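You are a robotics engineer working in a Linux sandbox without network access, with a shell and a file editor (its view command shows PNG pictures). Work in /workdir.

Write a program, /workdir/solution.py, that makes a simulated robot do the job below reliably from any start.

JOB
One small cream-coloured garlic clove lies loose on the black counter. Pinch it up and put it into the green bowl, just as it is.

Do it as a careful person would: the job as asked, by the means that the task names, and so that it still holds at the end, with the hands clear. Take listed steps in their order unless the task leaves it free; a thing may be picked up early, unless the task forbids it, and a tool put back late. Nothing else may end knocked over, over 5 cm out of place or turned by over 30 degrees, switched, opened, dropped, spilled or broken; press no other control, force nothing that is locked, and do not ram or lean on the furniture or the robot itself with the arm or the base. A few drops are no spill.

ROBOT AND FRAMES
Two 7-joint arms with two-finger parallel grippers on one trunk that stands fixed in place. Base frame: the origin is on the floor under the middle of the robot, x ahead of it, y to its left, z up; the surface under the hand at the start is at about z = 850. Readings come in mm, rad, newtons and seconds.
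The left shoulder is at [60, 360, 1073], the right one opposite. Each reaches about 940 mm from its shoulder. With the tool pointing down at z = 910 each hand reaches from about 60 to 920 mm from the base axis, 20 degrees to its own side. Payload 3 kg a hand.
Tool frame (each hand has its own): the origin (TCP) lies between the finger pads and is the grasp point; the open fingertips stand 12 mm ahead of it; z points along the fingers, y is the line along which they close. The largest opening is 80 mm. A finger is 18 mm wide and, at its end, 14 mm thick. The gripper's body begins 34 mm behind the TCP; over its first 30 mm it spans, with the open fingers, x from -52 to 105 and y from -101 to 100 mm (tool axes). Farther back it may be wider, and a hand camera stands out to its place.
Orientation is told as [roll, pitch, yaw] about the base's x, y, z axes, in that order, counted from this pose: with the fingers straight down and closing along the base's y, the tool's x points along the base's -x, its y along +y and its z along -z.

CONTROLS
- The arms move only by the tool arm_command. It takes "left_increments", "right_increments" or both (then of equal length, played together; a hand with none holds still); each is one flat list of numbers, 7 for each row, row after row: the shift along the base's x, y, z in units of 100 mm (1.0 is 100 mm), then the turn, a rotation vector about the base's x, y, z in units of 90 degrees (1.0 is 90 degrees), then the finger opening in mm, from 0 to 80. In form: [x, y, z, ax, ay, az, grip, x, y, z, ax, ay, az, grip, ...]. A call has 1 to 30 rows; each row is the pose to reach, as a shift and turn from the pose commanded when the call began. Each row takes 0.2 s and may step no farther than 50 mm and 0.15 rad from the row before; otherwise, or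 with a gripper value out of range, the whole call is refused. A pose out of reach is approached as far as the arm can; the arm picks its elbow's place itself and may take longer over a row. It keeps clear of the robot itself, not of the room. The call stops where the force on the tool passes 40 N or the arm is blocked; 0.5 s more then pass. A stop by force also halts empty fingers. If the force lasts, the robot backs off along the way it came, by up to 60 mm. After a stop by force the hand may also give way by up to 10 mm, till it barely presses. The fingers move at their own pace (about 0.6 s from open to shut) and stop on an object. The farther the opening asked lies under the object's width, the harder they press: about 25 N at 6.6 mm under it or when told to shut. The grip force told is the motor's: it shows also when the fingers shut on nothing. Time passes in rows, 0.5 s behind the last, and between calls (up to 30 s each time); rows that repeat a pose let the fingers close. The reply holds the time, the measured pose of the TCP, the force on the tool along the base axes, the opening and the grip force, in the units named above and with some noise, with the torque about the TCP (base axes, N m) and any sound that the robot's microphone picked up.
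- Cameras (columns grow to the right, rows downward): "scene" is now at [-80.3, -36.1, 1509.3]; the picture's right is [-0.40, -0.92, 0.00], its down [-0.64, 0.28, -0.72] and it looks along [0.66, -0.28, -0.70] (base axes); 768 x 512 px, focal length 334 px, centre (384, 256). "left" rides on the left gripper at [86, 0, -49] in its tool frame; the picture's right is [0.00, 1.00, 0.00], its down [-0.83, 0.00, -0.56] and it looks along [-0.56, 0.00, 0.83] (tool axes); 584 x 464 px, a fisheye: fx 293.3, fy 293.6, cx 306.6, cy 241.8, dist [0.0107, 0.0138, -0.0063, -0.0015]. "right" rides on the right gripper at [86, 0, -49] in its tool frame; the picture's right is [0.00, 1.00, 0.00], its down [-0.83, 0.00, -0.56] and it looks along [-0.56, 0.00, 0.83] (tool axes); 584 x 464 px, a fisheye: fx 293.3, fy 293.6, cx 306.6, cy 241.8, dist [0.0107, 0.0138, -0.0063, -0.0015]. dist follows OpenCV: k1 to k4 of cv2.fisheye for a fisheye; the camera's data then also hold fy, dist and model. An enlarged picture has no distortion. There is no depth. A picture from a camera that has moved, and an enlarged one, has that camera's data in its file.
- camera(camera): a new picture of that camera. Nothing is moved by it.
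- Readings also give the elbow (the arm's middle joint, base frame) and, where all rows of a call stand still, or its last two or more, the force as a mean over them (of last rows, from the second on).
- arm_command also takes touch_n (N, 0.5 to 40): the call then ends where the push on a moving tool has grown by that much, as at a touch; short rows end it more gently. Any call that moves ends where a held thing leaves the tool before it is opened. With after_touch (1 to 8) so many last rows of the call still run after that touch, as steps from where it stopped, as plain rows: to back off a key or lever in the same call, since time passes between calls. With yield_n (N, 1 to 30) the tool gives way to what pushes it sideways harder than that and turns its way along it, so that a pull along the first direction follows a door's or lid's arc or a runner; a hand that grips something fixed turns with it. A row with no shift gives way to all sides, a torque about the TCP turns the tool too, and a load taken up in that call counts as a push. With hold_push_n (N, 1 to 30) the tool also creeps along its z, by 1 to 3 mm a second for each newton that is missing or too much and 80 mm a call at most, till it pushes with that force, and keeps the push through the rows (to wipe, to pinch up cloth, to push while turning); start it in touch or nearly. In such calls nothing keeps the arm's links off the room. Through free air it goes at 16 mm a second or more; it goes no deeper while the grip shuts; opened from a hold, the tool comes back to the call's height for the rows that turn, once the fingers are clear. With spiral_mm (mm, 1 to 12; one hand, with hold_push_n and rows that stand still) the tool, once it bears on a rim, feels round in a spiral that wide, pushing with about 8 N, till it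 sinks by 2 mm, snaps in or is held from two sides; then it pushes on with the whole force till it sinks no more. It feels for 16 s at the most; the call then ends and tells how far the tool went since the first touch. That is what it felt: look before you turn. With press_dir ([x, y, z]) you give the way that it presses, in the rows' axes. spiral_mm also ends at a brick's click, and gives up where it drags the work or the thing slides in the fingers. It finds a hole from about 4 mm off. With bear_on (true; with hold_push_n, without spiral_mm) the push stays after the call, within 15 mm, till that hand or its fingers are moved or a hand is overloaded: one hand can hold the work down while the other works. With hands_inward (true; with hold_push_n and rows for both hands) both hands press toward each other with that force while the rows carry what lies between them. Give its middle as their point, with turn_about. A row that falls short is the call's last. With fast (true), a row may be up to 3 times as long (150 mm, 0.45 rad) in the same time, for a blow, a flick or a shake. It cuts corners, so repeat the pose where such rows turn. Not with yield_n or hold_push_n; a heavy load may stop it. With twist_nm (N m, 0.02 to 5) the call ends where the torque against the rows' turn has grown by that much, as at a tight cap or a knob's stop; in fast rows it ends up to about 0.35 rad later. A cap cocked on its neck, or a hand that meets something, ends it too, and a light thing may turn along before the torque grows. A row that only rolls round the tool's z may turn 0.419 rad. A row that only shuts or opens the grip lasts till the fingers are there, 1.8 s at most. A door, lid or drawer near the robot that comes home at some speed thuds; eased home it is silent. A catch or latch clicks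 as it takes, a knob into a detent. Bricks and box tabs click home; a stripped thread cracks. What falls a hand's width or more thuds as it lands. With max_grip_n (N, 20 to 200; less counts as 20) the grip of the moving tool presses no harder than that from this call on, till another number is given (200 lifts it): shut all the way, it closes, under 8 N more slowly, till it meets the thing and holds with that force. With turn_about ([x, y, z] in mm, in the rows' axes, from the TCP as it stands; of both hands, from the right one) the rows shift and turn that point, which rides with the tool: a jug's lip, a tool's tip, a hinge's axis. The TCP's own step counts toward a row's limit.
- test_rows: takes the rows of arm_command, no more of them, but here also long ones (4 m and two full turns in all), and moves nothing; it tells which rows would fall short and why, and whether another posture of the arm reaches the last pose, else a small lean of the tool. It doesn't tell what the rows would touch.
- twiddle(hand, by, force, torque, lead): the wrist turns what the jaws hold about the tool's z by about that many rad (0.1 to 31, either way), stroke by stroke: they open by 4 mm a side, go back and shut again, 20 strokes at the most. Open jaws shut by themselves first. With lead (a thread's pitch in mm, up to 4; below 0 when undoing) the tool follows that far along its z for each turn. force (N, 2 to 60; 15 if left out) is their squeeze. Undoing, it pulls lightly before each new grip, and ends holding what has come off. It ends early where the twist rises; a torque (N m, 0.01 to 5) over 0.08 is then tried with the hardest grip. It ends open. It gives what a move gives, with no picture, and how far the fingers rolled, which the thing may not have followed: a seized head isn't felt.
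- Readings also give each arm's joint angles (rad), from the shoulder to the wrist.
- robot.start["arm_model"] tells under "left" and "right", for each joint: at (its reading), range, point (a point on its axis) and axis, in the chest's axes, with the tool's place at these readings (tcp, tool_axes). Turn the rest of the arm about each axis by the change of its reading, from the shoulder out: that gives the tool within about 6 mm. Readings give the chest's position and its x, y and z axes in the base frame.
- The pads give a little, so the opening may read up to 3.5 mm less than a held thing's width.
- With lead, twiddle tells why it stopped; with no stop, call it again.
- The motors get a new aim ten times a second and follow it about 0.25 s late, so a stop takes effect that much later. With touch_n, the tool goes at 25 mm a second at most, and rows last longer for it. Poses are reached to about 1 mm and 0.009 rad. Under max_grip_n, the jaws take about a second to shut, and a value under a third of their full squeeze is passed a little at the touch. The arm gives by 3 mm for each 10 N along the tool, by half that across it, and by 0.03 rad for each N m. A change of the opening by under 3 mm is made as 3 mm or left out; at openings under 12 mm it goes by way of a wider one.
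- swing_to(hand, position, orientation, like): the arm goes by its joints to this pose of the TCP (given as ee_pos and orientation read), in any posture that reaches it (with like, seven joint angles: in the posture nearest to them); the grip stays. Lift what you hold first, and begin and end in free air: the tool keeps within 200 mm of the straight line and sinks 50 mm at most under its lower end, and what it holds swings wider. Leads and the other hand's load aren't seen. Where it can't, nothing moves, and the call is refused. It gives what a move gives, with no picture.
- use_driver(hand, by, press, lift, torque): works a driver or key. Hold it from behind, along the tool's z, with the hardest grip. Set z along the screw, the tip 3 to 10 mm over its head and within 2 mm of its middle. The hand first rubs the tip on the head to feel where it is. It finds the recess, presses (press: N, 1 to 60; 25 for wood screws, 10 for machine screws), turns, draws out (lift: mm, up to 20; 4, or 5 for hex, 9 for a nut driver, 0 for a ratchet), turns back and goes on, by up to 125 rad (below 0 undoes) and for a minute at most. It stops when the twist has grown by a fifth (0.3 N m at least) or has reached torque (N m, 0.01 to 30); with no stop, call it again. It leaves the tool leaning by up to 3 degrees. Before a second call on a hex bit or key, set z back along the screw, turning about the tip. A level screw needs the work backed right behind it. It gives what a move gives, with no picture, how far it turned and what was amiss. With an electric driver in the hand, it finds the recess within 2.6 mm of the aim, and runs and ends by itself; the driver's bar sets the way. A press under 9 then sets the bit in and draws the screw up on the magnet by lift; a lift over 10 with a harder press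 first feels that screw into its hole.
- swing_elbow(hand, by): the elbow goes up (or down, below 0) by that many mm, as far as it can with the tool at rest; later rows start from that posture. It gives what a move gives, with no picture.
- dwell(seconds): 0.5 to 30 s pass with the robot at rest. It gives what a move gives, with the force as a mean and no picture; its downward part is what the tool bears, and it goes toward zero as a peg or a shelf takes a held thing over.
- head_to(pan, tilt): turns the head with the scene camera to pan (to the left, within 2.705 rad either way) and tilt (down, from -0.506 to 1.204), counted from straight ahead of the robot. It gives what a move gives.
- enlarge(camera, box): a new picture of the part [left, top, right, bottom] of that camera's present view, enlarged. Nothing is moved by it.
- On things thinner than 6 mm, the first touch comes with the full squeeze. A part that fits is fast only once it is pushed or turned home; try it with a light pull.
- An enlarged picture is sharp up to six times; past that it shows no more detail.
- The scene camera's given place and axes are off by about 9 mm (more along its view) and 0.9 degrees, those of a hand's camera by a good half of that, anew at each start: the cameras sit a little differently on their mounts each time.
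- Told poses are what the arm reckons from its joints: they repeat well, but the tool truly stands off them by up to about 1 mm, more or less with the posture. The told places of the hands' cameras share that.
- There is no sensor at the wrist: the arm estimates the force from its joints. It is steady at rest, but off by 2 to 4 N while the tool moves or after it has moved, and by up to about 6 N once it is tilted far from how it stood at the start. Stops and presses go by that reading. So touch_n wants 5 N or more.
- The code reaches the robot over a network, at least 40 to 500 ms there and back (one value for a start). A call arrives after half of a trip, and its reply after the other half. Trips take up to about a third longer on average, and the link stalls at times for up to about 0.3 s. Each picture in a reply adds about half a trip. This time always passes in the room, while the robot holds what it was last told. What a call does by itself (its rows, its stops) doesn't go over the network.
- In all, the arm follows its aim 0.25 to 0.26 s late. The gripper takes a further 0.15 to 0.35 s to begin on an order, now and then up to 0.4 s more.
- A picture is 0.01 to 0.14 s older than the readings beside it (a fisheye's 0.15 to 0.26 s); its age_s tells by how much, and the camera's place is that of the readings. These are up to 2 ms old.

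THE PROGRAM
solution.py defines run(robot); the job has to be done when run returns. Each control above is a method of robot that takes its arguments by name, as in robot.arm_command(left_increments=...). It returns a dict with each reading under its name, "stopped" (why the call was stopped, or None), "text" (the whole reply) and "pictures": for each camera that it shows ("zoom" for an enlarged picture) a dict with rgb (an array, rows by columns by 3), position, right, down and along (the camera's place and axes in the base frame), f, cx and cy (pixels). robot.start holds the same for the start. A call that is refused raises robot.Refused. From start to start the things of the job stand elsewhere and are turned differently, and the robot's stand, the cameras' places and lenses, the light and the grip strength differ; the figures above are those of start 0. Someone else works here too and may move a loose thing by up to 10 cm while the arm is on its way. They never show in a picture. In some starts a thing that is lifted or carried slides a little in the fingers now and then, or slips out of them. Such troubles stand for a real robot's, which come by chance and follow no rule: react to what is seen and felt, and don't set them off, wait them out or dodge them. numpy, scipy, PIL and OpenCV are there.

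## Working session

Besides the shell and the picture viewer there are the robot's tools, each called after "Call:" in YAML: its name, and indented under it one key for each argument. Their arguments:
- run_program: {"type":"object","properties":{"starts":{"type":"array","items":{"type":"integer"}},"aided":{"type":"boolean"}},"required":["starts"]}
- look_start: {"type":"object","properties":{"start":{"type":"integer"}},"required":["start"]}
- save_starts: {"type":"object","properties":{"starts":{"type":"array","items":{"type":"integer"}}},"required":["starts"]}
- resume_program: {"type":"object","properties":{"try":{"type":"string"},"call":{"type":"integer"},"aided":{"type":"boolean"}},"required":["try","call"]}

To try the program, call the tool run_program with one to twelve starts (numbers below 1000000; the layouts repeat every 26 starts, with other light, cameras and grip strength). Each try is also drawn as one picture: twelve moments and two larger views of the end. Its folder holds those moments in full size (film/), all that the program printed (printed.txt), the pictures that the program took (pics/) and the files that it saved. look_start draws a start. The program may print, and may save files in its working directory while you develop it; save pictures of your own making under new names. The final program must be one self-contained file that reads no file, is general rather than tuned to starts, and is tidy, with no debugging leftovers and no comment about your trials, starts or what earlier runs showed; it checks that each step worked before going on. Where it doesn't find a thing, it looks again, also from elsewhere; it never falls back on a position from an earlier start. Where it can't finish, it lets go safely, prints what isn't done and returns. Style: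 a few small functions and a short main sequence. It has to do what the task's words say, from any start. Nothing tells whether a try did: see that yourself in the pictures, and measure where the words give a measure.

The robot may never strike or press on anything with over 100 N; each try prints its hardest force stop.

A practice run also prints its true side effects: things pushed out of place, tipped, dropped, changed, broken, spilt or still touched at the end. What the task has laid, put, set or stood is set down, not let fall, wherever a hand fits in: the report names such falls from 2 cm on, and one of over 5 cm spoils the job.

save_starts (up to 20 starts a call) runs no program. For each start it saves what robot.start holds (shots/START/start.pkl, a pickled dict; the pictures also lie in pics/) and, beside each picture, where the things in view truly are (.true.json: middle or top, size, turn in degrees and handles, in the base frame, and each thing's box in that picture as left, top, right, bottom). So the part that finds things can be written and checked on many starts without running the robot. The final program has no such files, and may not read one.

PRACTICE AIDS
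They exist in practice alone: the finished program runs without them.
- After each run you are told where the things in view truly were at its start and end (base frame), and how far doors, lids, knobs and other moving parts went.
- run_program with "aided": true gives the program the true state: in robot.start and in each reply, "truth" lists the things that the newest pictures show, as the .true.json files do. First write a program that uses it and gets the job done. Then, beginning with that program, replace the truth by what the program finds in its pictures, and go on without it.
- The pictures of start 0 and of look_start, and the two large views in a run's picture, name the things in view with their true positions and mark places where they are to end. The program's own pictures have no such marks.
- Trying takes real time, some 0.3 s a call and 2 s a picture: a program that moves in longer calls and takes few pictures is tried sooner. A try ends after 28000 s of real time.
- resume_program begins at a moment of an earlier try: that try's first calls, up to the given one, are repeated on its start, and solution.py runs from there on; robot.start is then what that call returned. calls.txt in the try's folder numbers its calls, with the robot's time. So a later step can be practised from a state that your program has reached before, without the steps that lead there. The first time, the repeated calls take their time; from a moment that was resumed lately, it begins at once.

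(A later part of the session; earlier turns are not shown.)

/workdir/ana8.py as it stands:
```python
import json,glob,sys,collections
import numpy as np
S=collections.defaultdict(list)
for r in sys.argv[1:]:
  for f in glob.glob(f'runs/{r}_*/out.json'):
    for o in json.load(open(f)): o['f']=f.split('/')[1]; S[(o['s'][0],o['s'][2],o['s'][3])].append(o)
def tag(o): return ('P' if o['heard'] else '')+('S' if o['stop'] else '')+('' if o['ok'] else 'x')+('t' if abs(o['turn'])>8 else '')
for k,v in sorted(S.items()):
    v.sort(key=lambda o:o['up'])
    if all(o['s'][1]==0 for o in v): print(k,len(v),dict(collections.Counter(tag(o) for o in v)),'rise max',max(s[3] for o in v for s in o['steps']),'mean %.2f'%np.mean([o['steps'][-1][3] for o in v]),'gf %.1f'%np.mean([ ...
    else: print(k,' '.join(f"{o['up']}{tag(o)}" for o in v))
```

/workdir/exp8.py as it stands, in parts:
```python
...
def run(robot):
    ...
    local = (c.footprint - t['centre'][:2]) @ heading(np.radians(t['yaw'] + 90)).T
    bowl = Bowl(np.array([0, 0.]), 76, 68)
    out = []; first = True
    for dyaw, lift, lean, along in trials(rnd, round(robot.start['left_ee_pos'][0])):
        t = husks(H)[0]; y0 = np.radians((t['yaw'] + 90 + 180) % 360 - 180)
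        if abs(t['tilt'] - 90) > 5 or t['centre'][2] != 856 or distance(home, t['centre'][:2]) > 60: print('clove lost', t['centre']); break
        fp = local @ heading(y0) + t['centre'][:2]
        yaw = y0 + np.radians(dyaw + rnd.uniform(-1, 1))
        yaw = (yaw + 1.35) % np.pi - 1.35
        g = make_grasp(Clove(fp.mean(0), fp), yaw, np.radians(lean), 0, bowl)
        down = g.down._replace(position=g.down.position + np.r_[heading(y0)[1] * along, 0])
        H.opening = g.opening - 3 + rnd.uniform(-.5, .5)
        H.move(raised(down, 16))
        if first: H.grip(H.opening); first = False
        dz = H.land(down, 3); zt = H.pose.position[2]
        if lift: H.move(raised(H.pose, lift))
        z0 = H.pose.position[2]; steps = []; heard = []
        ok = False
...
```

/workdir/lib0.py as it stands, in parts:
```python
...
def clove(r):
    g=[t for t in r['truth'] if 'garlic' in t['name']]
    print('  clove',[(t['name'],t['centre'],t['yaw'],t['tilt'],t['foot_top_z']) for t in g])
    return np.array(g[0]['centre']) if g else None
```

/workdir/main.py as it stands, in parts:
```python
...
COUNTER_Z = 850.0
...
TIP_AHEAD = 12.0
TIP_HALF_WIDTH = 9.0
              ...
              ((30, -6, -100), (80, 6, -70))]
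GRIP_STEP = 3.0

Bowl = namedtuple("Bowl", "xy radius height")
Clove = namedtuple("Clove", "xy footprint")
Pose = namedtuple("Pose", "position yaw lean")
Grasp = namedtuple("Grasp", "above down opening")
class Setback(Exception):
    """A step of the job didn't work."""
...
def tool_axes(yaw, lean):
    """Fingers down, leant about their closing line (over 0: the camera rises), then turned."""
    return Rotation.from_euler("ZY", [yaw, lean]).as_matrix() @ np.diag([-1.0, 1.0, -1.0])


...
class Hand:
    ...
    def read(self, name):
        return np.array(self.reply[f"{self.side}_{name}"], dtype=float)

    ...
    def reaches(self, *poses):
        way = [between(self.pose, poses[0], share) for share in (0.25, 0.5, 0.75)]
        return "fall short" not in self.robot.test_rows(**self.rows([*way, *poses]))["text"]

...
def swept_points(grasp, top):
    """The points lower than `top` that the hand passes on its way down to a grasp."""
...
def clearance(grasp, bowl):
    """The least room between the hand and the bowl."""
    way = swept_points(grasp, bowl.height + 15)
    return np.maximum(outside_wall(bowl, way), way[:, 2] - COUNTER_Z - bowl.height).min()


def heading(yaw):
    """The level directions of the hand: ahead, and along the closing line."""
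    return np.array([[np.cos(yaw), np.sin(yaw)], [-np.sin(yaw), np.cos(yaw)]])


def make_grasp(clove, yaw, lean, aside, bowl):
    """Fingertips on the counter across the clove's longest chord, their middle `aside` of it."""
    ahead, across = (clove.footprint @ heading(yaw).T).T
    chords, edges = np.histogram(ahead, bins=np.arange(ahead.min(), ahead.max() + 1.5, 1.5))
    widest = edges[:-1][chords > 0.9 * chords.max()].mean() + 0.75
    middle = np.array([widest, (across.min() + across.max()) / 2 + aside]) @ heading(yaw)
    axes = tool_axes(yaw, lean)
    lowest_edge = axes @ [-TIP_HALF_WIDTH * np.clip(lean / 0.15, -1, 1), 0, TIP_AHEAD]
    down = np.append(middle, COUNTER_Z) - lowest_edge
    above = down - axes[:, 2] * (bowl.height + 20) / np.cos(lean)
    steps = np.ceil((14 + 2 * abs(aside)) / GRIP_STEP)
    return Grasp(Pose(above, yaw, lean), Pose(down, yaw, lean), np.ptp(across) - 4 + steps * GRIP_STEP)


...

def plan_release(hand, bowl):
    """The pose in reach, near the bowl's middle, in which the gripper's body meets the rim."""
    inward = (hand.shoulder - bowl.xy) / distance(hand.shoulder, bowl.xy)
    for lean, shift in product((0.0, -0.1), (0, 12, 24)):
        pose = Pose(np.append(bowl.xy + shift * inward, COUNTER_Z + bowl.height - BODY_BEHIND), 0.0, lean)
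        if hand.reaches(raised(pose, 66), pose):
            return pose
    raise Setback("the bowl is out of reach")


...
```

Call:
run_program:
  starts: [0,2,5,6,8,10]
  aided: true

```text
start 0: the program ran to its end; ended at 322 s after 195 calls; force stops 0; side effects: none; picture: runs/015_start0/film.png
truly, at the start (base frame, mm): bowl middle [548.0, -236.0, 884.0], turned 47.0 degrees; garlic husk middle [467.0, 28.0, 856.0], turned -90.0 degrees; garlic husk middle [467.0, 27.0, 853.0], turned -90.0 degrees; ramekin middle [687.0, 230.0, 873.0], turned -90.0 degrees
truly, at the end (base frame, mm): bowl middle [548.0, -236.0, 884.0], turned 47.0 degrees; garlic husk middle [477.0, 36.0, 856.0], turned -112.0 degrees; garlic husk middle [477.0, 36.0, 853.0], turned -112.0 degrees; ramekin middle [687.0, 230.0, 873.0], turned -90.0 degrees
18 pinches 0 stops 8 not ok

start 2: the program ran to its end; ended at 294 s after 195 calls; force stops 2, the hardest at 40 N; side effects: none; picture: runs/015_start2/film.png
truly, at the start (base frame, mm): bowl middle [493.0, -291.0, 884.0], turned -74.0 degrees; garlic husk middle [417.0, 78.0, 856.0], turned -90.0 degrees; garlic husk middle [417.0, 77.0, 853.0], turned -90.0 degrees; ramekin middle [557.0, 280.0, 873.0], turned -90.0 degrees
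truly, at the end (base frame, mm): bowl middle [493.0, -291.0, 884.0], turned -74.0 degrees; garlic husk middle [410.0, 91.0, 856.0], turned -83.0 degrees; garlic husk middle [410.0, 90.0, 853.0], turned -83.0 degrees; ramekin middle [557.0, 280.0, 873.0], turned -90.0 degrees
18 pinches 2 stops 10 not ok

start 5: the program ran to its end; ended at 318 s after 201 calls; force stops 0; side effects: none; picture: runs/015_start5/film.png
truly, at the start (base frame, mm): bowl middle [696.0, -166.0, 884.0], turned 133.0 degrees; ramekin middle [644.0, 280.0, 873.0], turned -90.0 degrees
truly, at the end (base frame, mm): bowl middle [696.0, -166.0, 884.0], turned 133.0 degrees; garlic husk middle [427.0, 90.0, 856.0], turned -166.0 degrees; garlic husk middle [426.0, 89.0, 853.0], turned -166.0 degrees; ramekin middle [644.0, 280.0, 873.0], turned -90.0 degrees
18 pinches 0 stops 11 not ok

start 6: the program ran to its end; ended at 296 s after 206 calls; force stops 3, the hardest at 40 N; side effects: none; picture: runs/015_start6/film.png
truly, at the start (base frame, mm): bowl middle [771.0, -110.0, 884.0], turned 85.0 degrees; ramekin middle [596.0, 330.0, 873.0], turned -90.0 degrees; garlic husk middle [417.0, 128.0, 856.0], turned -90.0 degrees; garlic husk middle [417.0, 127.0, 853.0], turned -90.0 degrees
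truly, at the end (base frame, mm): bowl middle [771.0, -110.0, 884.0], turned 85.0 degrees; garlic husk middle [411.0, 155.0, 856.0], turned -143.0 degrees; garlic husk middle [410.0, 155.0, 853.0], turned -143.0 degrees; ramekin middle [596.0, 330.0, 873.0], turned -90.0 degrees
18 pinches 3 stops 9 not ok

start 8: the program ran to its end; ended at 320 s after 193 calls; force stops 1, the hardest at 40 N; side effects: none; picture: runs/015_start8/film.png
truly, at the start (base frame, mm): bowl middle [741.0, -126.0, 884.0], turned -41.0 degrees; garlic husk middle [417.0, 128.0, 856.0], turned -90.0 degrees; garlic husk middle [417.0, 127.0, 853.0], turned -90.0 degrees; ramekin middle [679.0, 330.0, 873.0], turned -90.0 degrees
truly, at the end (base frame, mm): bowl middle [741.0, -126.0, 884.0], turned -41.0 degrees; garlic husk middle [433.0, 135.0, 856.0], turned 165.0 degrees; garlic husk middle [432.0, 135.0, 853.0], turned 165.0 degrees; ramekin middle [679.0, 330.0, 873.0], turned -90.0 degrees
18 pinches 1 stops 14 not ok

start 10: the program ran to its end; ended at 298 s after 193 calls; force stops 0; side effects: none; picture: runs/015_start10/film.png
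truly, at the start (base frame, mm): bowl middle [600.0, -73.0, 884.0], turned 146.0 degrees; ramekin middle [563.0, 280.0, 873.0], turned -90.0 degrees; garlic husk middle [417.0, 78.0, 856.0], turned -90.0 degrees; garlic husk middle [417.0, 77.0, 853.0], turned -90.0 degrees
truly, at the end (base frame, mm): bowl middle [600.0, -73.0, 884.0], turned 146.0 degrees; garlic husk middle [398.0, 71.0, 856.0], turned -84.0 degrees; garlic husk middle [398.0, 70.0, 853.0], turned -84.0 degrees; ramekin middle [563.0, 280.0, 873.0], turned -90.0 degrees
18 pinches 0 stops 4 not ok
```

```bash
cd /workdir; python3 ana8.py 015
```

```text
(-75, 0, 0) 0.8 0.9 0.9 1.0 1.2 1.7 1.9 2.1 2.2 2.3 2.3 2.4 2.8x 2.9 3.0xt 3.2x 4.0x 4.1x
(-55, 0, 0) 1.1 1.3 1.3xt 1.3xt 1.7xt 2.2xt 2.5xt 3.0xt 3.5xt
(-40, 0, 0) 0.8 0.9 1.0 1.2x 1.5 1.5x 1.6x 1.9x 1.9xt 2.0x 2.0x 2.4x 2.9x 2.9xt 3.0x 3.0xt 3.2x 3.3xt
(-20, 0, 0) 0.8t 1.0t 1.3xt 2.1Sxt 2.3xt 2.4Sxt 2.6xt 3.0xt 4.4xt
(0, 0, 0) 0.9 0.9x 1.0 1.1 1.2 1.5x 1.8x 2.0x 2.0x 2.1x 2.3x 2.5x 2.5x 2.6x 3.0x 3.3x 3.4x 3.5Sx
(75, 0, 0) 0.9 1.0 1.1 1.1 1.2 1.3 1.4 1.9 2.1 2.1 2.2 2.4 2.6 2.7 2.9x 3.1x 3.6Sx 4.0x
(90, 0, 0) 1.0 1.1 1.1 1.2 1.3 1.4 1.7 1.8 1.9 2.2 2.4 2.6 2.7 2.9Sx 3.3x 3.5Sx 3.7x 3.9x
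```

```bash
cd /workdir; sed -i 's/        yaw = (yaw + 1.35) % np.pi - 1.35/        if abs(yaw) > 1.85: yaw -= np.pi * np.sign(yaw)/' exp8.py; (cat main.py exp8.py; cat <<'EOF'
SEED=1
def trials(rnd,key):
    d={556:80,554:-90,651:80,534:-90,531:65,492:-75}[key]
    T=[(d,0,l,0) for l in (0,12,-12,23,-23,34)]*3
    rnd.shuffle(T); return T
EOF
) > solution.py
```

```text
(no output)
```

Call:
run_program:
  starts: [0,2,5,6,8,10]
  aided: true

```text
start 0: the program ran to its end; ended at 263 s after 180 calls; force stops 0; side effects: none; picture: runs/016_start0/film.png
truly, at the start (base frame, mm): bowl middle [548.0, -236.0, 884.0], turned 47.0 degrees; garlic husk middle [467.0, 28.0, 856.0], turned -90.0 degrees; garlic husk middle [467.0, 27.0, 853.0], turned -90.0 degrees; ramekin middle [687.0, 230.0, 873.0], turned -90.0 degrees
truly, at the end (base frame, mm): bowl middle [548.0, -236.0, 884.0], turned 47.0 degrees; garlic husk middle [485.0, 54.0, 856.0], turned -93.0 degrees; garlic husk middle [485.0, 53.0, 853.0], turned -93.0 degrees; ramekin middle [687.0, 230.0, 873.0], turned -90.0 degrees
18 pinches 0 stops 1 not ok

start 2: the program ran to its end; ended at 148 s after 98 calls; force stops 0; side effects: none; picture: runs/016_start2/film.png
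truly, at the start (base frame, mm): bowl middle [493.0, -291.0, 884.0], turned -74.0 degrees; garlic husk middle [417.0, 78.0, 856.0], turned -90.0 degrees; garlic husk middle [417.0, 77.0, 853.0], turned -90.0 degrees; ramekin middle [557.0, 280.0, 873.0], turned -90.0 degrees
truly, at the end (base frame, mm): bowl middle [493.0, -291.0, 884.0], turned -74.0 degrees; garlic husk middle [400.0, 168.0, 856.0], turned 115.0 degrees; garlic husk middle [400.0, 169.0, 853.0], turned 115.0 degrees; ramekin middle [557.0, 280.0, 873.0], turned -90.0 degrees
clove lost [400.0, 168.0, 856.0]
7 pinches 0 stops 3 not ok

start 5: the program ran to its end; ended at 167 s after 112 calls; force stops 0; side effects: none; picture: runs/016_start5/film.png
truly, at the start (base frame, mm): bowl middle [696.0, -166.0, 884.0], turned 133.0 degrees; ramekin middle [644.0, 280.0, 873.0], turned -90.0 degrees
truly, at the end (base frame, mm): bowl middle [696.0, -166.0, 884.0], turned 133.0 degrees; garlic husk middle [416.0, 160.0, 856.0], turned 118.0 degrees; garlic husk middle [415.0, 161.0, 853.0], turned 118.0 degrees; ramekin middle [644.0, 280.0, 873.0], turned -90.0 degrees
clove lost [416.0, 160.0, 856.0]
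9 pinches 0 stops 3 not ok

start 6: the program ran to its end; ended at 255 s after 188 calls; force stops 0; side effects: none; picture: runs/016_start6/film.png
truly, at the start (base frame, mm): bowl middle [771.0, -110.0, 884.0], turned 85.0 degrees; ramekin middle [596.0, 330.0, 873.0], turned -90.0 degrees; garlic husk middle [417.0, 128.0, 856.0], turned -90.0 degrees; garlic husk middle [417.0, 127.0, 853.0], turned -90.0 degrees
truly, at the end (base frame, mm): bowl middle [771.0, -110.0, 884.0], turned 85.0 degrees; garlic husk middle [399.0, 157.0, 856.0], turned -87.0 degrees; garlic husk middle [399.0, 156.0, 853.0], turned -87.0 degrees; ramekin middle [596.0, 330.0, 873.0], turned -90.0 degrees
18 pinches 0 stops 1 not ok

start 8: the program ran to its end; ended at 322 s after 202 calls; force stops 0; side effects: none; picture: runs/016_start8/film.png
truly, at the start (base frame, mm): bowl middle [741.0, -126.0, 884.0], turned -41.0 degrees; garlic husk middle [417.0, 128.0, 856.0], turned -90.0 degrees; garlic husk middle [417.0, 127.0, 853.0], turned -90.0 degrees; ramekin middle [679.0, 330.0, 873.0], turned -90.0 degrees
truly, at the end (base frame, mm): bowl middle [741.0, -126.0, 884.0], turned -41.0 degrees; garlic husk middle [422.0, 111.0, 856.0], turned 11.0 degrees; garlic husk middle [423.0, 111.0, 853.0], turned 11.0 degrees; ramekin middle [679.0, 330.0, 873.0], turned -90.0 degrees
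18 pinches 0 stops 5 not ok

start 10: the program ran to its end; ended at 243 s after 187 calls; force stops 0; side effects: none; picture: runs/016_start10/film.png
truly, at the start (base frame, mm): bowl middle [600.0, -73.0, 884.0], turned 146.0 degrees; ramekin middle [563.0, 280.0, 873.0], turned -90.0 degrees; garlic husk middle [417.0, 78.0, 856.0], turned -90.0 degrees; garlic husk middle [417.0, 77.0, 853.0], turned -90.0 degrees
truly, at the end (base frame, mm): bowl middle [600.0, -73.0, 884.0], turned 146.0 degrees; garlic husk middle [373.0, 84.0, 856.0], turned -106.0 degrees; garlic husk middle [372.0, 83.0, 853.0], turned -106.0 degrees; ramekin middle [563.0, 280.0, 873.0], turned -90.0 degrees
18 pinches 0 stops 1 not ok
```

```bash
cd /workdir; python3 ana8.py 016
```

```text
(-90, -23, 0) 4 {'t': 2, 'xt': 1, '': 1} rise max 0.4 mean 0.15 gf 14.3
(-90, -12, 0) 6 {'xt': 3, '': 2, 't': 1} rise max 0.1 mean 0.10 gf 9.8
(-90, 0, 0) 3 {'': 3} rise max 0.3 mean 0.17 gf 16.7
(-90, 12, 0) 4 {'': 4} rise max 0.3 mean 0.17 gf 17.3
(-90, 23, 0) 4 {'': 4} rise max 0.2 mean 0.05 gf 16.6
(-90, 34, 0) 4 {'t': 1, '': 3} rise max 0.2 mean 0.10 gf 15.5
(-75, -23, 0) 3 {'': 3} rise max 0.3 mean 0.10 gf 18.5
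(-75, -12, 0) 3 {'': 2, 'xt': 1} rise max 0.2 mean 0.07 gf 11.9
(-75, 0, 0) 3 {'': 3} rise max 0.3 mean 0.20 gf 19.5
(-75, 12, 0) 3 {'': 3} rise max 0.1 mean -0.03 gf 19.9
(-75, 23, 0) 3 {'': 3} rise max 0.9 mean 0.67 gf 15.5
(-75, 34, 0) 3 {'': 3} rise max 0.4 mean 0.33 gf 15.7
(65, -23, 0) 3 {'x': 2, '': 1} rise max 0.1 mean 0.03 gf 5.5
(65, -12, 0) 3 {'xt': 1, '': 2} rise max 0.2 mean 0.13 gf 11.0
(65, 0, 0) 3 {'': 3} rise max 0.1 mean 0.03 gf 16.9
(65, 12, 0) 3 {'xt': 1, '': 2} rise max 0.2 mean 0.03 gf 11.1
(65, 23, 0) 3 {'xt': 1, '': 2} rise max 0.2 mean 0.03 gf 11.0
(65, 34, 0) 3 {'': 3} rise max 0.0 mean -0.07 gf 17.1
(80, -23, 0) 5 {'': 5} rise max 0.2 mean 0.16 gf 14.3
(80, -12, 0) 4 {'': 4} rise max 0.0 mean 0.00 gf 15.5
(80, 0, 0) 3 {'': 3} rise max 0.2 mean 0.10 gf 16.7
(80, 12, 0) 5 {'': 3, 'xt': 2} rise max 0.2 mean 0.04 gf 8.6
(80, 23, 0) 4 {'xt': 1, '': 3} rise max 0.1 mean 0.05 gf 11.2
(80, 34, 0) 6 {'': 5, 'xt': 1} rise max 0.0 mean 0.00 gf 10.8
```

```bash
cd /workdir; python3 - <<'EOF'
s=open('main.py').read()
a=s.index('def make_grasp'); b=s.index('def plan_release')
s=s[:a]+'''def width(clove, yaw):
    return np.ptp(clove.footprint @ heading(yaw)[1])


def unsteadiness(clove, yaw):
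    """How poor a pinch is at this yaw. It is best end to end, where no pad meets the thin edge."""
    length = max(width(clove, other) for other in YAWS)
    skew = abs(np.log(width(clove, yaw + 0.1) / width(clove, yaw - 0.1))) / 0.2
    return 3 * skew + 3 * (1 - width(clove, yaw) / length)


def make_grasp(clove, yaw, lean, bowl):
    """Fingertips on the counter, with the pads' lowest parts facing the clove's sharper side."""
    ahead, across = (clove.footprint @ heading(yaw).T).T
    sharper = min(ahead[across < across.min() + 1], ahead[across > across.max() - 1], key=len)
    middle = np.array([sharper.mean(), (across.min() + across.max()) / 2]) @ heading(yaw)
    axes = tool_axes(yaw, lean)
    low_part = axes @ [-0.8 * TIP_HALF_WIDTH * np.tanh(lean / 0.3), 0, TIP_AHEAD]
    height = TIP_AHEAD * np.cos(lean) + TIP_HALF_WIDTH * abs(np.sin(lean))
    down = np.append(middle - low_part[:2], COUNTER_Z + height)
    above = down - axes[:, 2] * (bowl.height + 20) / np.cos(lean)
    return Grasp(Pose(above, yaw, lean), Pose(down, yaw, lean), np.ptp(across) + 11)


def plan_grasp(hand, clove, bowl, clutter, failed):
    """The steadiest grasp in reach that leaves room to the things around and is unlike failed ones."""
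    near_clutter, ranked = cKDTree(clutter), []
    for yaw in YAWS:
        base_cost = unsteadiness(clove, yaw) + 0.1 * abs(yaw)
        base_cost += sum(max(0, 1 - abs(yaw - other.down.yaw) / 0.5) for other in failed)
        for lean in LEANS:
            grasp = make_grasp(clove, yaw, lean, bowl)
            room = clearance(grasp, bowl)
            free = near_clutter.query(swept_points(grasp, 44)[:, :2], distance_upper_bound=8)[0].min()
            if room > 2:
                ranked.append((base_cost + 2.5 * abs(lean) + max(0, 12 - room) / 4 + max(0, 8 - free) / 4, grasp))
    for _, grasp in sorted(ranked, key=lambda entry: entry[0])[:40]:
        if hand.reaches(grasp.above, grasp.down):
            return grasp
    raise Setback("the hand finds no free way to the clove")


'''+s[b:]
s=s.replace('''GRIP_STEP = 3.0
''','''GRIP_STEP = 3.0
YAWS = np.radians(np.arange(-105, 106, 5))
LEANS = (0.0, 0.2, -0.2, 0.4, -0.4, 0.6)
''')
open('main.py','w').write(s)
e=open('exp8.py').read().replace("np.radians(lean), 0, bowl","np.radians(lean), bowl")
open('exp8.py','w').write(e)
EOF
python3 - <<'EOF'
import pickle,numpy as np,sys
sys.path.insert(0,'/workdir')
from main import *
for n in (2,7,9):
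    K=pickle.load(open(f'/workdir/runs/012_start{n}/keep.pkl','rb'))
    c=Clove(**[k for k in K if k[0]=='plan_grasp'][0][1][0])
    print(' '.join(f"{np.degrees(y):.0f}:{unsteadiness(c,y):.1f}" for y in YAWS))
EOF
(cat main.py exp8.py; cat <<'EOF'
SEED=2
def trials(rnd,key):
    d={556:80,554:-95,651:80,534:-100,531:70,492:-80}[key]
    T=[(d,0,l,0) for l in (12,-12,23,-23,34)]*4
    rnd.shuffle(T); return T
EOF
) > solution.py
```

```text
-105:0.0 -100:0.1 -95:0.3 -90:0.3 -85:0.3 -80:0.5 -75:0.8 -70:1.1 -65:1.4 -60:1.8 -55:2.1 -50:1.9 -45:1.7 -40:1.7 -35:1.8 -30:2.1 -25:2.3 -20:2.4 -15:2.5 -10:2.5 -5:2.6 0:1.8 5:3.6 10:3.8 15:3.4 20:2.9 25:2.5 30:2.1 35:1.7 40:1.4 45:1.1 50:0.9 55:0.7 60:0.5 65:0.3 70:0.1 75:0.0 80:0.1 85:0.3 90:0.3 95:0.3 100:0.5 105:0.8
-105:0.0 -100:0.1 -95:0.3 -90:0.3 -85:0.3 -80:0.5 -75:0.8 -70:1.1 -65:1.4 -60:1.8 -55:2.0 -50:1.8 -45:1.6 -40:1.7 -35:1.9 -30:2.1 -25:2.4 -20:2.5 -15:2.6 -10:2.6 -5:2.6 0:2.2 5:3.9 10:3.8 15:3.2 20:2.8 25:2.4 30:2.0 35:1.7 40:1.3 45:1.0 50:0.8 55:0.6 60:0.4 65:0.2 70:0.1 75:0.0 80:0.1 85:0.3 90:0.3 95:0.3 100:0.5 105:0.8
-105:0.0 -100:0.1 -95:0.4 -90:0.4 -85:0.3 -80:0.4 -75:0.7 -70:1.0 -65:1.3 -60:1.7 -55:2.0 -50:2.0 -45:1.7 -40:1.6 -35:1.8 -30:2.1 -25:2.3 -20:2.4 -15:2.6 -10:2.7 -5:2.8 0:2.0 5:3.9 10:3.9 15:3.3 20:2.8 25:2.4 30:2.1 35:1.7 40:1.4 45:1.1 50:0.9 55:0.7 60:0.4 65:0.3 70:0.1 75:0.0 80:0.1 85:0.4 90:0.4 95:0.3 100:0.4 105:0.7
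```

Call:
run_program:
  starts: [0,2,5,6,8,10]
  aided: true

```text
start 0: the program ran to its end; ended at 272 s after 191 calls; force stops 0; side effects: none; picture: runs/017_start0/film.png
truly, at the start (base frame, mm): bowl middle [548.0, -236.0, 884.0], turned 47.0 degrees; garlic husk middle [467.0, 28.0, 856.0], turned -90.0 degrees; garlic husk middle [467.0, 27.0, 853.0], turned -90.0 degrees; ramekin middle [687.0, 230.0, 873.0], turned -90.0 degrees
truly, at the end (base frame, mm): bowl middle [548.0, -236.0, 884.0], turned 47.0 degrees; garlic husk middle [469.0, 24.0, 856.0], turned -89.0 degrees; garlic husk middle [469.0, 23.0, 853.0], turned -89.0 degrees; ramekin middle [687.0, 230.0, 873.0], turned -90.0 degrees
20 pinches 0 stops 0 not ok

start 2: the program ran to its end; ended at 263 s after 191 calls; force stops 0; side effects: none; picture: runs/017_start2/film.png
truly, at the start (base frame, mm): bowl middle [493.0, -291.0, 884.0], turned -74.0 degrees; garlic husk middle [417.0, 78.0, 856.0], turned -90.0 degrees; garlic husk middle [417.0, 77.0, 853.0], turned -90.0 degrees; ramekin middle [557.0, 280.0, 873.0], turned -90.0 degrees
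truly, at the end (base frame, mm): bowl middle [493.0, -291.0, 884.0], turned -74.0 degrees; garlic husk middle [419.0, 76.0, 856.0], turned -94.0 degrees; garlic husk middle [419.0, 75.0, 853.0], turned -94.0 degrees; ramekin middle [557.0, 280.0, 873.0], turned -90.0 degrees
20 pinches 0 stops 0 not ok

start 5: the program ran to its end; ended at 270 s after 193 calls; force stops 0; side effects: none; picture: runs/017_start5/film.png
truly, at the start (base frame, mm): bowl middle [696.0, -166.0, 884.0], turned 133.0 degrees; ramekin middle [644.0, 280.0, 873.0], turned -90.0 degrees
truly, at the end (base frame, mm): bowl middle [696.0, -166.0, 884.0], turned 133.0 degrees; garlic husk middle [411.0, 75.0, 856.0], turned -89.0 degrees; garlic husk middle [411.0, 74.0, 853.0], turned -89.0 degrees; ramekin middle [644.0, 280.0, 873.0], turned -90.0 degrees
20 pinches 0 stops 0 not ok

start 6: the program ran to its end; ended at 255 s after 197 calls; force stops 0; side effects: none; picture: runs/017_start6/film.png
truly, at the start (base frame, mm): bowl middle [771.0, -110.0, 884.0], turned 85.0 degrees; ramekin middle [596.0, 330.0, 873.0], turned -90.0 degrees; garlic husk middle [417.0, 128.0, 856.0], turned -90.0 degrees; garlic husk middle [417.0, 127.0, 853.0], turned -90.0 degrees
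truly, at the end (base frame, mm): bowl middle [771.0, -110.0, 884.0], turned 85.0 degrees; garlic husk middle [396.0, 122.0, 856.0], turned -86.0 degrees; garlic husk middle [396.0, 122.0, 853.0], turned -86.0 degrees; ramekin middle [596.0, 330.0, 873.0], turned -90.0 degrees
20 pinches 0 stops 0 not ok

start 8: the program ran to its end; ended at 302 s after 191 calls; force stops 0; side effects: none; picture: runs/017_start8/film.png
truly, at the start (base frame, mm): bowl middle [741.0, -126.0, 884.0], turned -41.0 degrees; garlic husk middle [417.0, 128.0, 856.0], turned -90.0 degrees; garlic husk middle [417.0, 127.0, 853.0], turned -90.0 degrees; ramekin middle [679.0, 330.0, 873.0], turned -90.0 degrees
truly, at the end (base frame, mm): bowl middle [741.0, -126.0, 884.0], turned -41.0 degrees; garlic husk middle [409.0, 132.0, 856.0], turned -96.0 degrees; garlic husk middle [409.0, 131.0, 853.0], turned -96.0 degrees; ramekin middle [679.0, 330.0, 873.0], turned -90.0 degrees
20 pinches 0 stops 0 not ok

start 10: the program ran to its end; ended at 56 s after 36 calls; force stops 0; side effects: none; picture: runs/017_start10/film.png
truly, at the start (base frame, mm): bowl middle [600.0, -73.0, 884.0], turned 146.0 degrees; ramekin middle [563.0, 280.0, 873.0], turned -90.0 degrees; garlic husk middle [417.0, 78.0, 856.0], turned -90.0 degrees; garlic husk middle [417.0, 77.0, 853.0], turned -90.0 degrees
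truly, at the end (base frame, mm): bowl middle [600.0, -73.0, 884.0], turned 146.0 degrees; garlic husk middle [462.0, 38.0, 856.0], turned -91.0 degrees; garlic husk middle [462.0, 37.0, 853.0], turned -91.0 degrees; ramekin middle [563.0, 280.0, 873.0], turned -90.0 degrees
clove lost [462.0, 38.0, 856.0]
2 pinches 0 stops 1 not ok
```

```bash
cd /workdir; python3 ana8.py 017
```

```text
(-100, -23, 0) 4 {'': 4} rise max 0.0 mean 0.00 gf 21.2
(-100, -12, 0) 4 {'': 4} rise max 0.0 mean 0.00 gf 20.8
(-100, 12, 0) 4 {'': 4} rise max 0.1 mean 0.03 gf 20.8
(-100, 23, 0) 4 {'': 4} rise max 0.1 mean 0.03 gf 20.0
(-100, 34, 0) 4 {'': 4} rise max 0.0 mean 0.00 gf 21.0
(-95, -23, 0) 4 {'': 4} rise max 0.0 mean -0.03 gf 18.2
(-95, -12, 0) 4 {'': 4} rise max 0.0 mean 0.00 gf 16.9
(-95, 12, 0) 4 {'': 4} rise max 0.1 mean 0.00 gf 16.9
(-95, 23, 0) 4 {'': 4} rise max 0.1 mean 0.03 gf 15.9
(-95, 34, 0) 4 {'': 4} rise max 0.2 mean 0.05 gf 18.6
(-80, 23, 0) 1 {'': 1} rise max 0.2 mean 0.20 gf 19.1
(-80, 34, 0) 1 {'xt': 1} rise max 0.0 mean 0.00 gf 0.1
(70, -23, 0) 4 {'': 4} rise max 0.1 mean 0.05 gf 16.5
(70, -12, 0) 4 {'': 4} rise max 0.1 mean 0.03 gf 16.3
(70, 12, 0) 4 {'': 4} rise max 0.2 mean 0.12 gf 16.5
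(70, 23, 0) 4 {'': 4} rise max 0.1 mean 0.03 gf 16.5
(70, 34, 0) 4 {'': 4} rise max 0.1 mean 0.03 gf 16.9
(80, -23, 0) 8 {'': 8} rise max 0.2 mean 0.06 gf 13.7
(80, -12, 0) 8 {'': 8} rise max 0.0 mean -0.01 gf 13.9
(80, 12, 0) 8 {'': 8} rise max 0.1 mean 0.03 gf 13.8
(80, 23, 0) 8 {'': 8} rise max 0.2 mean 0.04 gf 13.8
(80, 34, 0) 8 {'': 8} rise max 0.1 mean 0.01 gf 13.8
```

```bash
cd /workdir; python3 - <<'EOF'
import json
for o in json.load(open('runs/017_start10/out.json')): print(o)
EOF
cat runs/017_start10/calls.txt | tail -28 | tr '\n' ';'; ls runs/017_start10/film; sed -n '/^def width/,/^def plan_release/p' main.py
```

```text
{'s': [-80, 0, 34, 0], 'dz': 0.5, 'z0': 865.5, 'up': 0.0, 'ok': False, 'W': 26.4, 'turn': 147, 'heard': [], 'stop': None, 'steps': [[12.9, 12.8, 0.1, 0.0, [0.8, -2.5, 1.0]], [9.9, 9.5, 0.0, 0.0, [0.9, -2.5, 1.0]], [6.9, 7.0, 0.1, 0.0, [0.8, -2.5, 1.0]]], 'ori': [0.005, 0.594, -1.379], 'husks': [[[466.0, 55.0, 856.0], 57.0, 90], [[467.0, 56.0, 853.0], 57.0, 90]]}
{'s': [-80, 0, 23, 0], 'dz': 0.4, 'z0': 865.0, 'up': 0.0, 'ok': True, 'W': 26.4, 'turn': 1, 'heard': [], 'stop': None, 'steps': [[28.0, 28.1, 0.0, 0.2, [-2.4, -0.1, 1.4]], [25.0, 27.0, 7.1, 0.2, [-2.4, -0.1, 1.4]], [22.0, 27.0, 19.1, 0.2, [-2.4, -0.1, 1.4]]], 'ori': [-0.004, 0.4, 1.173], 'husks': [[[462.0, 38.0, 856.0], -91.0, 90], [[462.0, 37.0, 853.0], -91.0, 90]]}
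9 12.1 s arm_command;10 14.9 s arm_command;11 15.8 s arm_command;12 17.0 s arm_command;13 18.8 s arm_command;14 20.1 s arm_command;15 21.4 s arm_command;16 22.8 s arm_command;17 24.1 s arm_command;18 25.4 s arm_command;19 26.7 s arm_command;20 28.1 s arm_command;21 29.4 s arm_command;22 31.2 s arm_command;23 32.5 s arm_command;24 33.3 s arm_command;25 38.3 s arm_command;26 39.5 s arm_command;27 41.0 s arm_command;28 42.3 s arm_command;29 43.6 s arm_command;30 45.0 s arm_command;31 46.2 s arm_command;32 47.0 s arm_command;33 51.6 s arm_command;34 52.9 s arm_command;35 53.7 s arm_command;36 55.9 s arm_command;00_0s.png
01_5s.png
02_5s.png
03_10s.png
04_16s.png
05_21s.png
06_27s.png
07_32s.png
08_38s.png
09_44s.png
10_52s.png
11_56s.png
def width(clove, yaw):
    return np.ptp(clove.footprint @ heading(yaw)[1])


def unsteadiness(clove, yaw):
    """How poor a pinch is at this yaw. It is best end to end, where no pad meets the thin edge."""
    length = max(width(clove, other) for other in YAWS)
    skew = abs(np.log(width(clove, yaw + 0.1) / width(clove, yaw - 0.1))) / 0.2
    return 3 * skew + 3 * (1 - width(clove, yaw) / length)


def make_grasp(clove, yaw, lean, bowl):
    """Fingertips on the counter, with the pads' lowest parts facing the clove's sharper side."""
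    ahead, across = (clove.footprint @ heading(yaw).T).T
    sharper = min(ahead[across < across.min() + 1], ahead[across > across.max() - 1], key=len)
    middle = np.array([sharper.mean(), (across.min() + across.max()) / 2]) @ heading(yaw)
    axes = tool_axes(yaw, lean)
    low_part = axes @ [-0.8 * TIP_HALF_WIDTH * np.tanh(lean / 0.3), 0, TIP_AHEAD]
    height = TIP_AHEAD * np.cos(lean) + TIP_HALF_WIDTH * abs(np.sin(lean))
    down = np.append(middle - low_part[:2], COUNTER_Z + height)
    above = down - axes[:, 2] * (bowl.height + 20) / np.cos(lean)
    return Grasp(Pose(above, yaw, lean), Pose(down, yaw, lean), np.ptp(across) + 11)


def plan_grasp(hand, clove, bowl, clutter, failed):
    """The steadiest grasp in reach that leaves room to the things around and is unlike failed ones."""
    near_clutter, ranked = cKDTree(clutter), []
    for yaw in YAWS:
        base_cost = unsteadiness(clove, yaw) + 0.1 * abs(yaw)
        base_cost += sum(max(0, 1 - abs(yaw - other.down.yaw) / 0.5) for other in failed)
        for lean in LEANS:
            grasp = make_grasp(clove, yaw, lean, bowl)
            room = clearance(grasp, bowl)
            free = near_clutter.query(swept_points(grasp, 44)[:, :2], distance_upper_bound=8)[0].min()
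            if room > 2:
                ranked.append((base_cost + 2.5 * abs(lean) + max(0, 12 - room) / 4 + max(0, 8 - free) / 4, grasp))
    for _, grasp in sorted(ranked, key=lambda entry: entry[0])[:40]:
        if hand.reaches(grasp.above, grasp.down):
            return grasp
    raise Setback("the hand finds no free way to the clove")


def plan_release(hand, bowl):
```

```bash
cd /workdir; cat main.py dev.py > solution.py; python3 -c "import solution"; cat dev.py | sed -n 1,30p
```

```text
# ================= DEV WRAPPER =================
import pickle, time as _time
_run = run
class _Log:
    def __init__(s, robot):
        s._r = robot; s.start = robot.start; s.Refused = robot.Refused; s.n = 0; s.pics = []; s.prev = {}
    def __getattr__(s, name):
        f = getattr(s._r, name)
        def call(**kw):
            r = f(**kw); s.n += 1
            if name == 'arm_command':
                side = 'left' if 'left_increments' in kw else 'right'
                rows = kw[side + '_increments']
                opt = {k: v for k, v in kw.items() if 'incr' not in k}
                print(f"{s.n:3d} t{r['time']:.1f} {side[0]} n{len(rows)//7} {opt} pos {r[side+'_ee_pos']} ori {r[side+'_orientation']} F {r[side+'_ft_force']} ask {rows[-1]:.1f} gap {r[side+'_finger_gap']} gf {r[side+'_gripper_force']} {r['stopped'] or ''} {r.get('heard','')}")
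            elif name == 'test_rows':
                if 'fall short' in r['text']: print(f"{s.n:3d} test: {r['text'][:200]}")
            for t in r.get('truth', []):
                t.setdefault('size', [0]); k = (t['name'], tuple(t['size']))
                if k in s.prev and np.linalg.norm(np.array(t['centre']) - s.prev[k]) > 3 and t['size'][0] != 15:
                    print(f"{s.n:3d}    TRUTH {t['name']} {s.prev[k]} -> {t['centre']} yaw {t['yaw']} tilt {t['tilt']}")
                s.prev[k] = np.array(t['centre'])
            return r
        return call
def _trace(name, show):
    f = globals()[name]
    def g(*a, **k):
        t = _time.process_time(); r = f(*a, **k)
```

Call:
run_program:
  starts: [10,4,27,28,29,30,31,32,33,34,37,38]
  aided: true

```text
start 10: the program ran to its end; ended at 52 s after 35 calls; force stops 0; side effects: none; picture: runs/018_start10/film.png
truly, at the start (base frame, mm): bowl middle [600.0, -73.0, 884.0], turned 146.0 degrees; ramekin middle [563.0, 280.0, 873.0], turned -90.0 degrees; garlic husk middle [417.0, 78.0, 856.0], turned -90.0 degrees; garlic husk middle [417.0, 77.0, 853.0], turned -90.0 degrees
truly, at the end (base frame, mm): bowl middle [600.0, -73.0, 884.0], turned 146.0 degrees; ramekin middle [563.0, 280.0, 873.0], turned -90.0 degrees
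      plan_grasp -> [415.8  80.8 862. ] yaw 75 lean 0 op 38.2 (0.2s)
Done: the clove lies in the green bowl.
 28    TRUTH garlic husk [597. -74. 885.] -> [597.0, -74.0, 878.0] yaw -164.0 tilt 90
 29    TRUTH garlic husk [597. -74. 878.] -> [597.0, -74.0, 860.0] yaw -164.0 tilt 90

start 4: the program ran to its end; ended at 150 s after 90 calls; force stops 0; side effects: none; picture: runs/018_start4/film.png
truly, at the start (base frame, mm): bowl middle [536.0, -36.0, 884.0], turned 158.0 degrees; garlic husk middle [467.0, 28.0, 856.0], turned -90.0 degrees; ramekin middle [347.0, 230.0, 873.0], turned -90.0 degrees; garlic husk middle [467.0, 27.0, 853.0], turned -90.0 degrees
truly, at the end (base frame, mm): bowl middle [536.0, -36.0, 884.0], turned 158.0 degrees; ramekin middle [347.0, 230.0, 873.0], turned -90.0 degrees
      plan_grasp -> [465.5  37.3 865. ] yaw 100 lean 34 op 37.6 (0.3s)
Setback: the pinch didn't take the clove.
      plan_grasp -> [464.2  28.6 864.6] yaw -15 lean -23 op 28.1 (0.3s)
Setback: the pinch didn't take the clove.
      plan_grasp -> [475.6  33.8 865. ] yaw 105 lean 34 op 37.7 (0.2s)
Done: the clove lies in the green bowl.
 83    TRUTH garlic husk [533. -36. 878.] -> [533.0, -36.0, 871.0] yaw 177.0 tilt 89
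 84    TRUTH garlic husk [533. -36. 871.] -> [539.0, -36.0, 860.0] yaw -178.0 tilt 90

start 27: the program ran to its end; ended at 53 s after 35 calls; force stops 0; side effects: none; picture: runs/018_start27/film.png
truly, at the start (base frame, mm): bowl middle [406.0, -134.0, 884.0], turned -159.0 degrees; ramekin middle [480.0, 335.0, 873.0], turned -90.0 degrees; garlic husk middle [417.0, 28.0, 856.0], turned -90.0 degrees; garlic husk middle [417.0, 27.0, 853.0], turned -90.0 degrees
truly, at the end (base frame, mm): bowl middle [406.0, -134.0, 884.0], turned -159.0 degrees; ramekin middle [480.0, 335.0, 873.0], turned -90.0 degrees
truly, parts that move: left crockery cupboard door turns from 0 (shut) to 108 (open) degrees: 0 at the start, 0 to 0 on the way, 0 at the end
      plan_grasp -> [417.7  31.  862. ] yaw -105 lean 0 op 38.3 (0.3s)
Done: the clove lies in the green bowl.
 28    TRUTH garlic husk [ 409. -133.  885.] -> [409.0, -133.0, 877.0] yaw 15.0 tilt 90
 29    TRUTH garlic husk [ 409. -133.  877.] -> [409.0, -133.0, 860.0] yaw 15.0 tilt 90

start 28: the program ran to its end; ended at 52 s after 35 calls; force stops 0; side effects: none; picture: runs/018_start28/film.png
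truly, at the start (base frame, mm): bowl middle [493.0, -291.0, 884.0], turned -74.0 degrees; ramekin middle [557.0, 280.0, 873.0], turned -90.0 degrees; garlic husk middle [417.0, 78.0, 856.0], turned -90.0 degrees; garlic husk middle [417.0, 77.0, 853.0], turned -90.0 degrees
truly, at the end (base frame, mm): bowl middle [493.0, -291.0, 884.0], turned -74.0 degrees; garlic husk middle [489.0, -292.0, 860.0], turned -163.0 degrees; garlic husk middle [488.0, -293.0, 857.0], turned -163.0 degrees; ramekin middle [557.0, 280.0, 873.0], turned -90.0 degrees
      plan_grasp -> [414.8  81.1 862. ] yaw 75 lean 0 op 38.4 (0.3s)
Done: the clove lies in the green bowl.
 28    TRUTH garlic husk [ 489. -293.  884.] -> [489.0, -292.0, 877.0] yaw -163.0 tilt 90
 29    TRUTH garlic husk [ 489. -292.  877.] -> [489.0, -292.0, 860.0] yaw -163.0 tilt 90

start 29: the program ran to its end; ended at 48 s after 37 calls; force stops 0; side effects: none; picture: runs/018_start29/film.png
truly, at the start (base frame, mm): bowl middle [686.0, 137.0, 884.0], turned 23.0 degrees; ramekin middle [530.0, 312.0, 873.0], turned -90.0 degrees; garlic husk middle [467.0, 78.0, 856.0], turned -90.0 degrees; garlic husk middle [467.0, 77.0, 853.0], turned -90.0 degrees
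truly, at the end (base frame, mm): bowl middle [686.0, 138.0, 884.0], turned 23.0 degrees; ramekin middle [530.0, 312.0, 873.0], turned -90.0 degrees
      plan_grasp -> [466.4  80.6 862. ] yaw 75 lean 0 op 38.2 (0.3s)
Done: the clove lies in the green bowl.
 29    TRUTH garlic husk [683. 134. 884.] -> [684.0, 134.0, 877.0] yaw -163.0 tilt 90
 30    TRUTH garlic husk [684. 134. 877.] -> [683.0, 134.0, 860.0] yaw -162.0 tilt 90

start 30: the program ran to its end; ended at 134 s after 114 calls; force stops 0; side effects: none; picture: runs/018_start30/film.png
truly, at the start (base frame, mm): bowl middle [536.0, -36.0, 884.0], turned 158.0 degrees; ramekin middle [347.0, 230.0, 873.0], turned -90.0 degrees; garlic husk middle [467.0, 28.0, 856.0], turned -90.0 degrees
truly, at the end (base frame, mm): bowl middle [536.0, -36.0, 884.0], turned 158.0 degrees; ramekin middle [347.0, 230.0, 873.0], turned -90.0 degrees
      plan_grasp -> [464.8  35.5 865. ] yaw 100 lean 34 op 37.4 (0.3s)
Setback: the pinch didn't take the clove.
Setback: the clove doesn't show in the close view.
Setback: the clove doesn't show in the close view.
Setback: the clove doesn't show in the close view.
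Setback: the clove doesn't show in the close view.
Setback: the clove doesn't show in the close view.
Setback: the clove doesn't show in the close view.
Setback: the clove doesn't show in the close view.
Not done: the clove has not been put into the green bowl.
 21    TRUTH garlic husk [466.  27. 856.] -> [469.0, 26.0, 856.0] yaw -99.0 tilt 90

start 31: the program ran to its end; ended at 50 s after 37 calls; force stops 0; side effects: none; picture: runs/018_start31/film.png
truly, at the start (base frame, mm): bowl middle [696.0, -166.0, 884.0], turned 133.0 degrees; garlic husk middle [417.0, 78.0, 856.0], turned -90.0 degrees; garlic husk middle [417.0, 77.0, 853.0], turned -90.0 degrees; ramekin middle [644.0, 280.0, 873.0], turned -90.0 degrees
truly, at the end (base frame, mm): bowl middle [696.0, -166.0, 884.0], turned 134.0 degrees; ramekin middle [644.0, 280.0, 873.0], turned -90.0 degrees
      plan_grasp -> [416.3  80.2 862. ] yaw 75 lean 0 op 38.2 (0.3s)
Done: the clove lies in the green bowl.
 29    TRUTH garlic husk [ 693. -169.  885.] -> [694.0, -169.0, 877.0] yaw -165.0 tilt 90
 30    TRUTH garlic husk [ 694. -169.  877.] -> [692.0, -168.0, 860.0] yaw -165.0 tilt 90

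start 32: the program ran to its end; ended at 68 s after 39 calls; force stops 0; side effects: none; picture: runs/018_start32/film.png
truly, at the start (base frame, mm): bowl middle [771.0, -110.0, 884.0], turned 85.0 degrees; ramekin middle [596.0, 330.0, 873.0], turned -90.0 degrees; garlic husk middle [417.0, 128.0, 856.0], turned -90.0 degrees; garlic husk middle [417.0, 127.0, 853.0], turned -90.0 degrees
truly, at the end (base frame, mm): bowl middle [771.0, -109.0, 884.0], turned 84.0 degrees; ramekin middle [596.0, 330.0, 873.0], turned -90.0 degrees; mortar middle [548.0, -762.0, 895.0], turned -90.0 degrees
      plan_grasp -> [415.7 132.1 862. ] yaw 75 lean 0 op 38.2 (0.3s)
Done: the clove lies in the green bowl.
 30    TRUTH garlic husk [ 766. -111.  884.] -> [766.0, -111.0, 877.0] yaw -163.0 tilt 90
 31    TRUTH garlic husk [ 766. -111.  877.] -> [766.0, -111.0, 860.0] yaw -163.0 tilt 90

start 33: the program ran to its end; ended at 58 s after 37 calls; force stops 0; side effects: none; picture: runs/018_start33/film.png
truly, at the start (base frame, mm): bowl middle [656.0, 116.0, 884.0], turned -150.0 degrees; ramekin middle [426.0, 330.0, 873.0], turned -90.0 degrees; garlic husk middle [417.0, 128.0, 856.0], turned -90.0 degrees; garlic husk middle [417.0, 127.0, 853.0], turned -90.0 degrees
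truly, at the end (base frame, mm): bowl middle [656.0, 116.0, 884.0], turned -150.0 degrees; ramekin middle [426.0, 330.0, 873.0], turned -90.0 degrees; mortar middle [548.0, -762.0, 895.0], turned -90.0 degrees
      plan_grasp -> [415.8 131.4 862. ] yaw 75 lean 0 op 38.3 (0.3s)
Done: the clove lies in the green bowl.
 29    TRUTH garlic husk [652. 114. 884.] -> [653.0, 114.0, 877.0] yaw -164.0 tilt 89
 30    TRUTH garlic husk [653. 114. 877.] -> [653.0, 114.0, 860.0] yaw -163.0 tilt 90

start 34: the program ran to its end; ended at 52 s after 42 calls; force stops 0; side effects: none; picture: runs/018_start34/film.png
truly, at the start (base frame, mm): bowl middle [741.0, -126.0, 884.0], turned -41.0 degrees; garlic husk middle [417.0, 128.0, 856.0], turned -90.0 degrees; garlic husk middle [417.0, 127.0, 853.0], turned -90.0 degrees; ramekin middle [679.0, 330.0, 873.0], turned -90.0 degrees
truly, at the end (base frame, mm): bowl middle [741.0, -126.0, 884.0], turned -41.0 degrees; ramekin middle [679.0, 330.0, 873.0], turned -90.0 degrees; mortar middle [548.0, -762.0, 895.0], turned -90.0 degrees
      plan_grasp -> [416.6 131.8 862. ] yaw 75 lean 0 op 38.2 (0.3s)
Done: the clove lies in the green bowl.
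 34    TRUTH garlic husk [ 736. -126.  885.] -> [737.0, -126.0, 877.0] yaw -164.0 tilt 90
 35    TRUTH garlic husk [ 737. -126.  877.] -> [737.0, -126.0, 860.0] yaw -164.0 tilt 90

start 37: the program ran to its end; ended at 52 s after 35 calls; force stops 0; side effects: none; picture: runs/018_start37/film.png
truly, at the start (base frame, mm): bowl middle [402.0, -204.0, 884.0], turned 37.0 degrees; ramekin middle [480.0, 249.0, 873.0], turned -90.0 degrees; garlic husk middle [417.0, 78.0, 856.0], turned -90.0 degrees; garlic husk middle [417.0, 77.0, 853.0], turned -90.0 degrees
truly, at the end (base frame, mm): bowl middle [402.0, -204.0, 884.0], turned 37.0 degrees; ramekin middle [480.0, 249.0, 873.0], turned -90.0 degrees; garlic husk middle [399.0, -205.0, 860.0], turned -163.0 degrees; garlic husk middle [398.0, -205.0, 857.0], turned -163.0 degrees
truly, parts that move: left crockery cupboard door turns from 0 (shut) to 108 (open) degrees: 0 at the start, 0 to 0 on the way, 0 at the end
      plan_grasp -> [416.1  81.2 862. ] yaw 75 lean 0 op 38.2 (0.3s)
Done: the clove lies in the green bowl.
 28    TRUTH garlic husk [ 398. -205.  885.] -> [399.0, -205.0, 877.0] yaw -163.0 tilt 90
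 29    TRUTH garlic husk [ 399. -205.  877.] -> [399.0, -205.0, 860.0] yaw -163.0 tilt 90

start 38: the program ran to its end; ended at 48 s after 37 calls; force stops 0; side effects: none; picture: runs/018_start38/film.png
truly, at the start (base frame, mm): bowl middle [744.0, -224.0, 884.0], turned 167.0 degrees; garlic husk middle [417.0, 28.0, 856.0], turned -90.0 degrees; ramekin middle [546.0, 230.0, 873.0], turned -90.0 degrees; garlic husk middle [417.0, 27.0, 853.0], turned -90.0 degrees
truly, at the end (base frame, mm): bowl middle [744.0, -224.0, 884.0], turned 167.0 degrees; ramekin middle [546.0, 230.0, 873.0], turned -90.0 degrees
      plan_grasp -> [415.4  31.3 862. ] yaw 75 lean 0 op 38.2 (0.3s)
Done: the clove lies in the green bowl.
 29    TRUTH garlic husk [ 740. -225.  884.] -> [741.0, -225.0, 878.0] yaw -163.0 tilt 90
 30    TRUTH garlic husk [ 741. -225.  878.] -> [741.0, -225.0, 860.0] yaw -163.0 tilt 90
```

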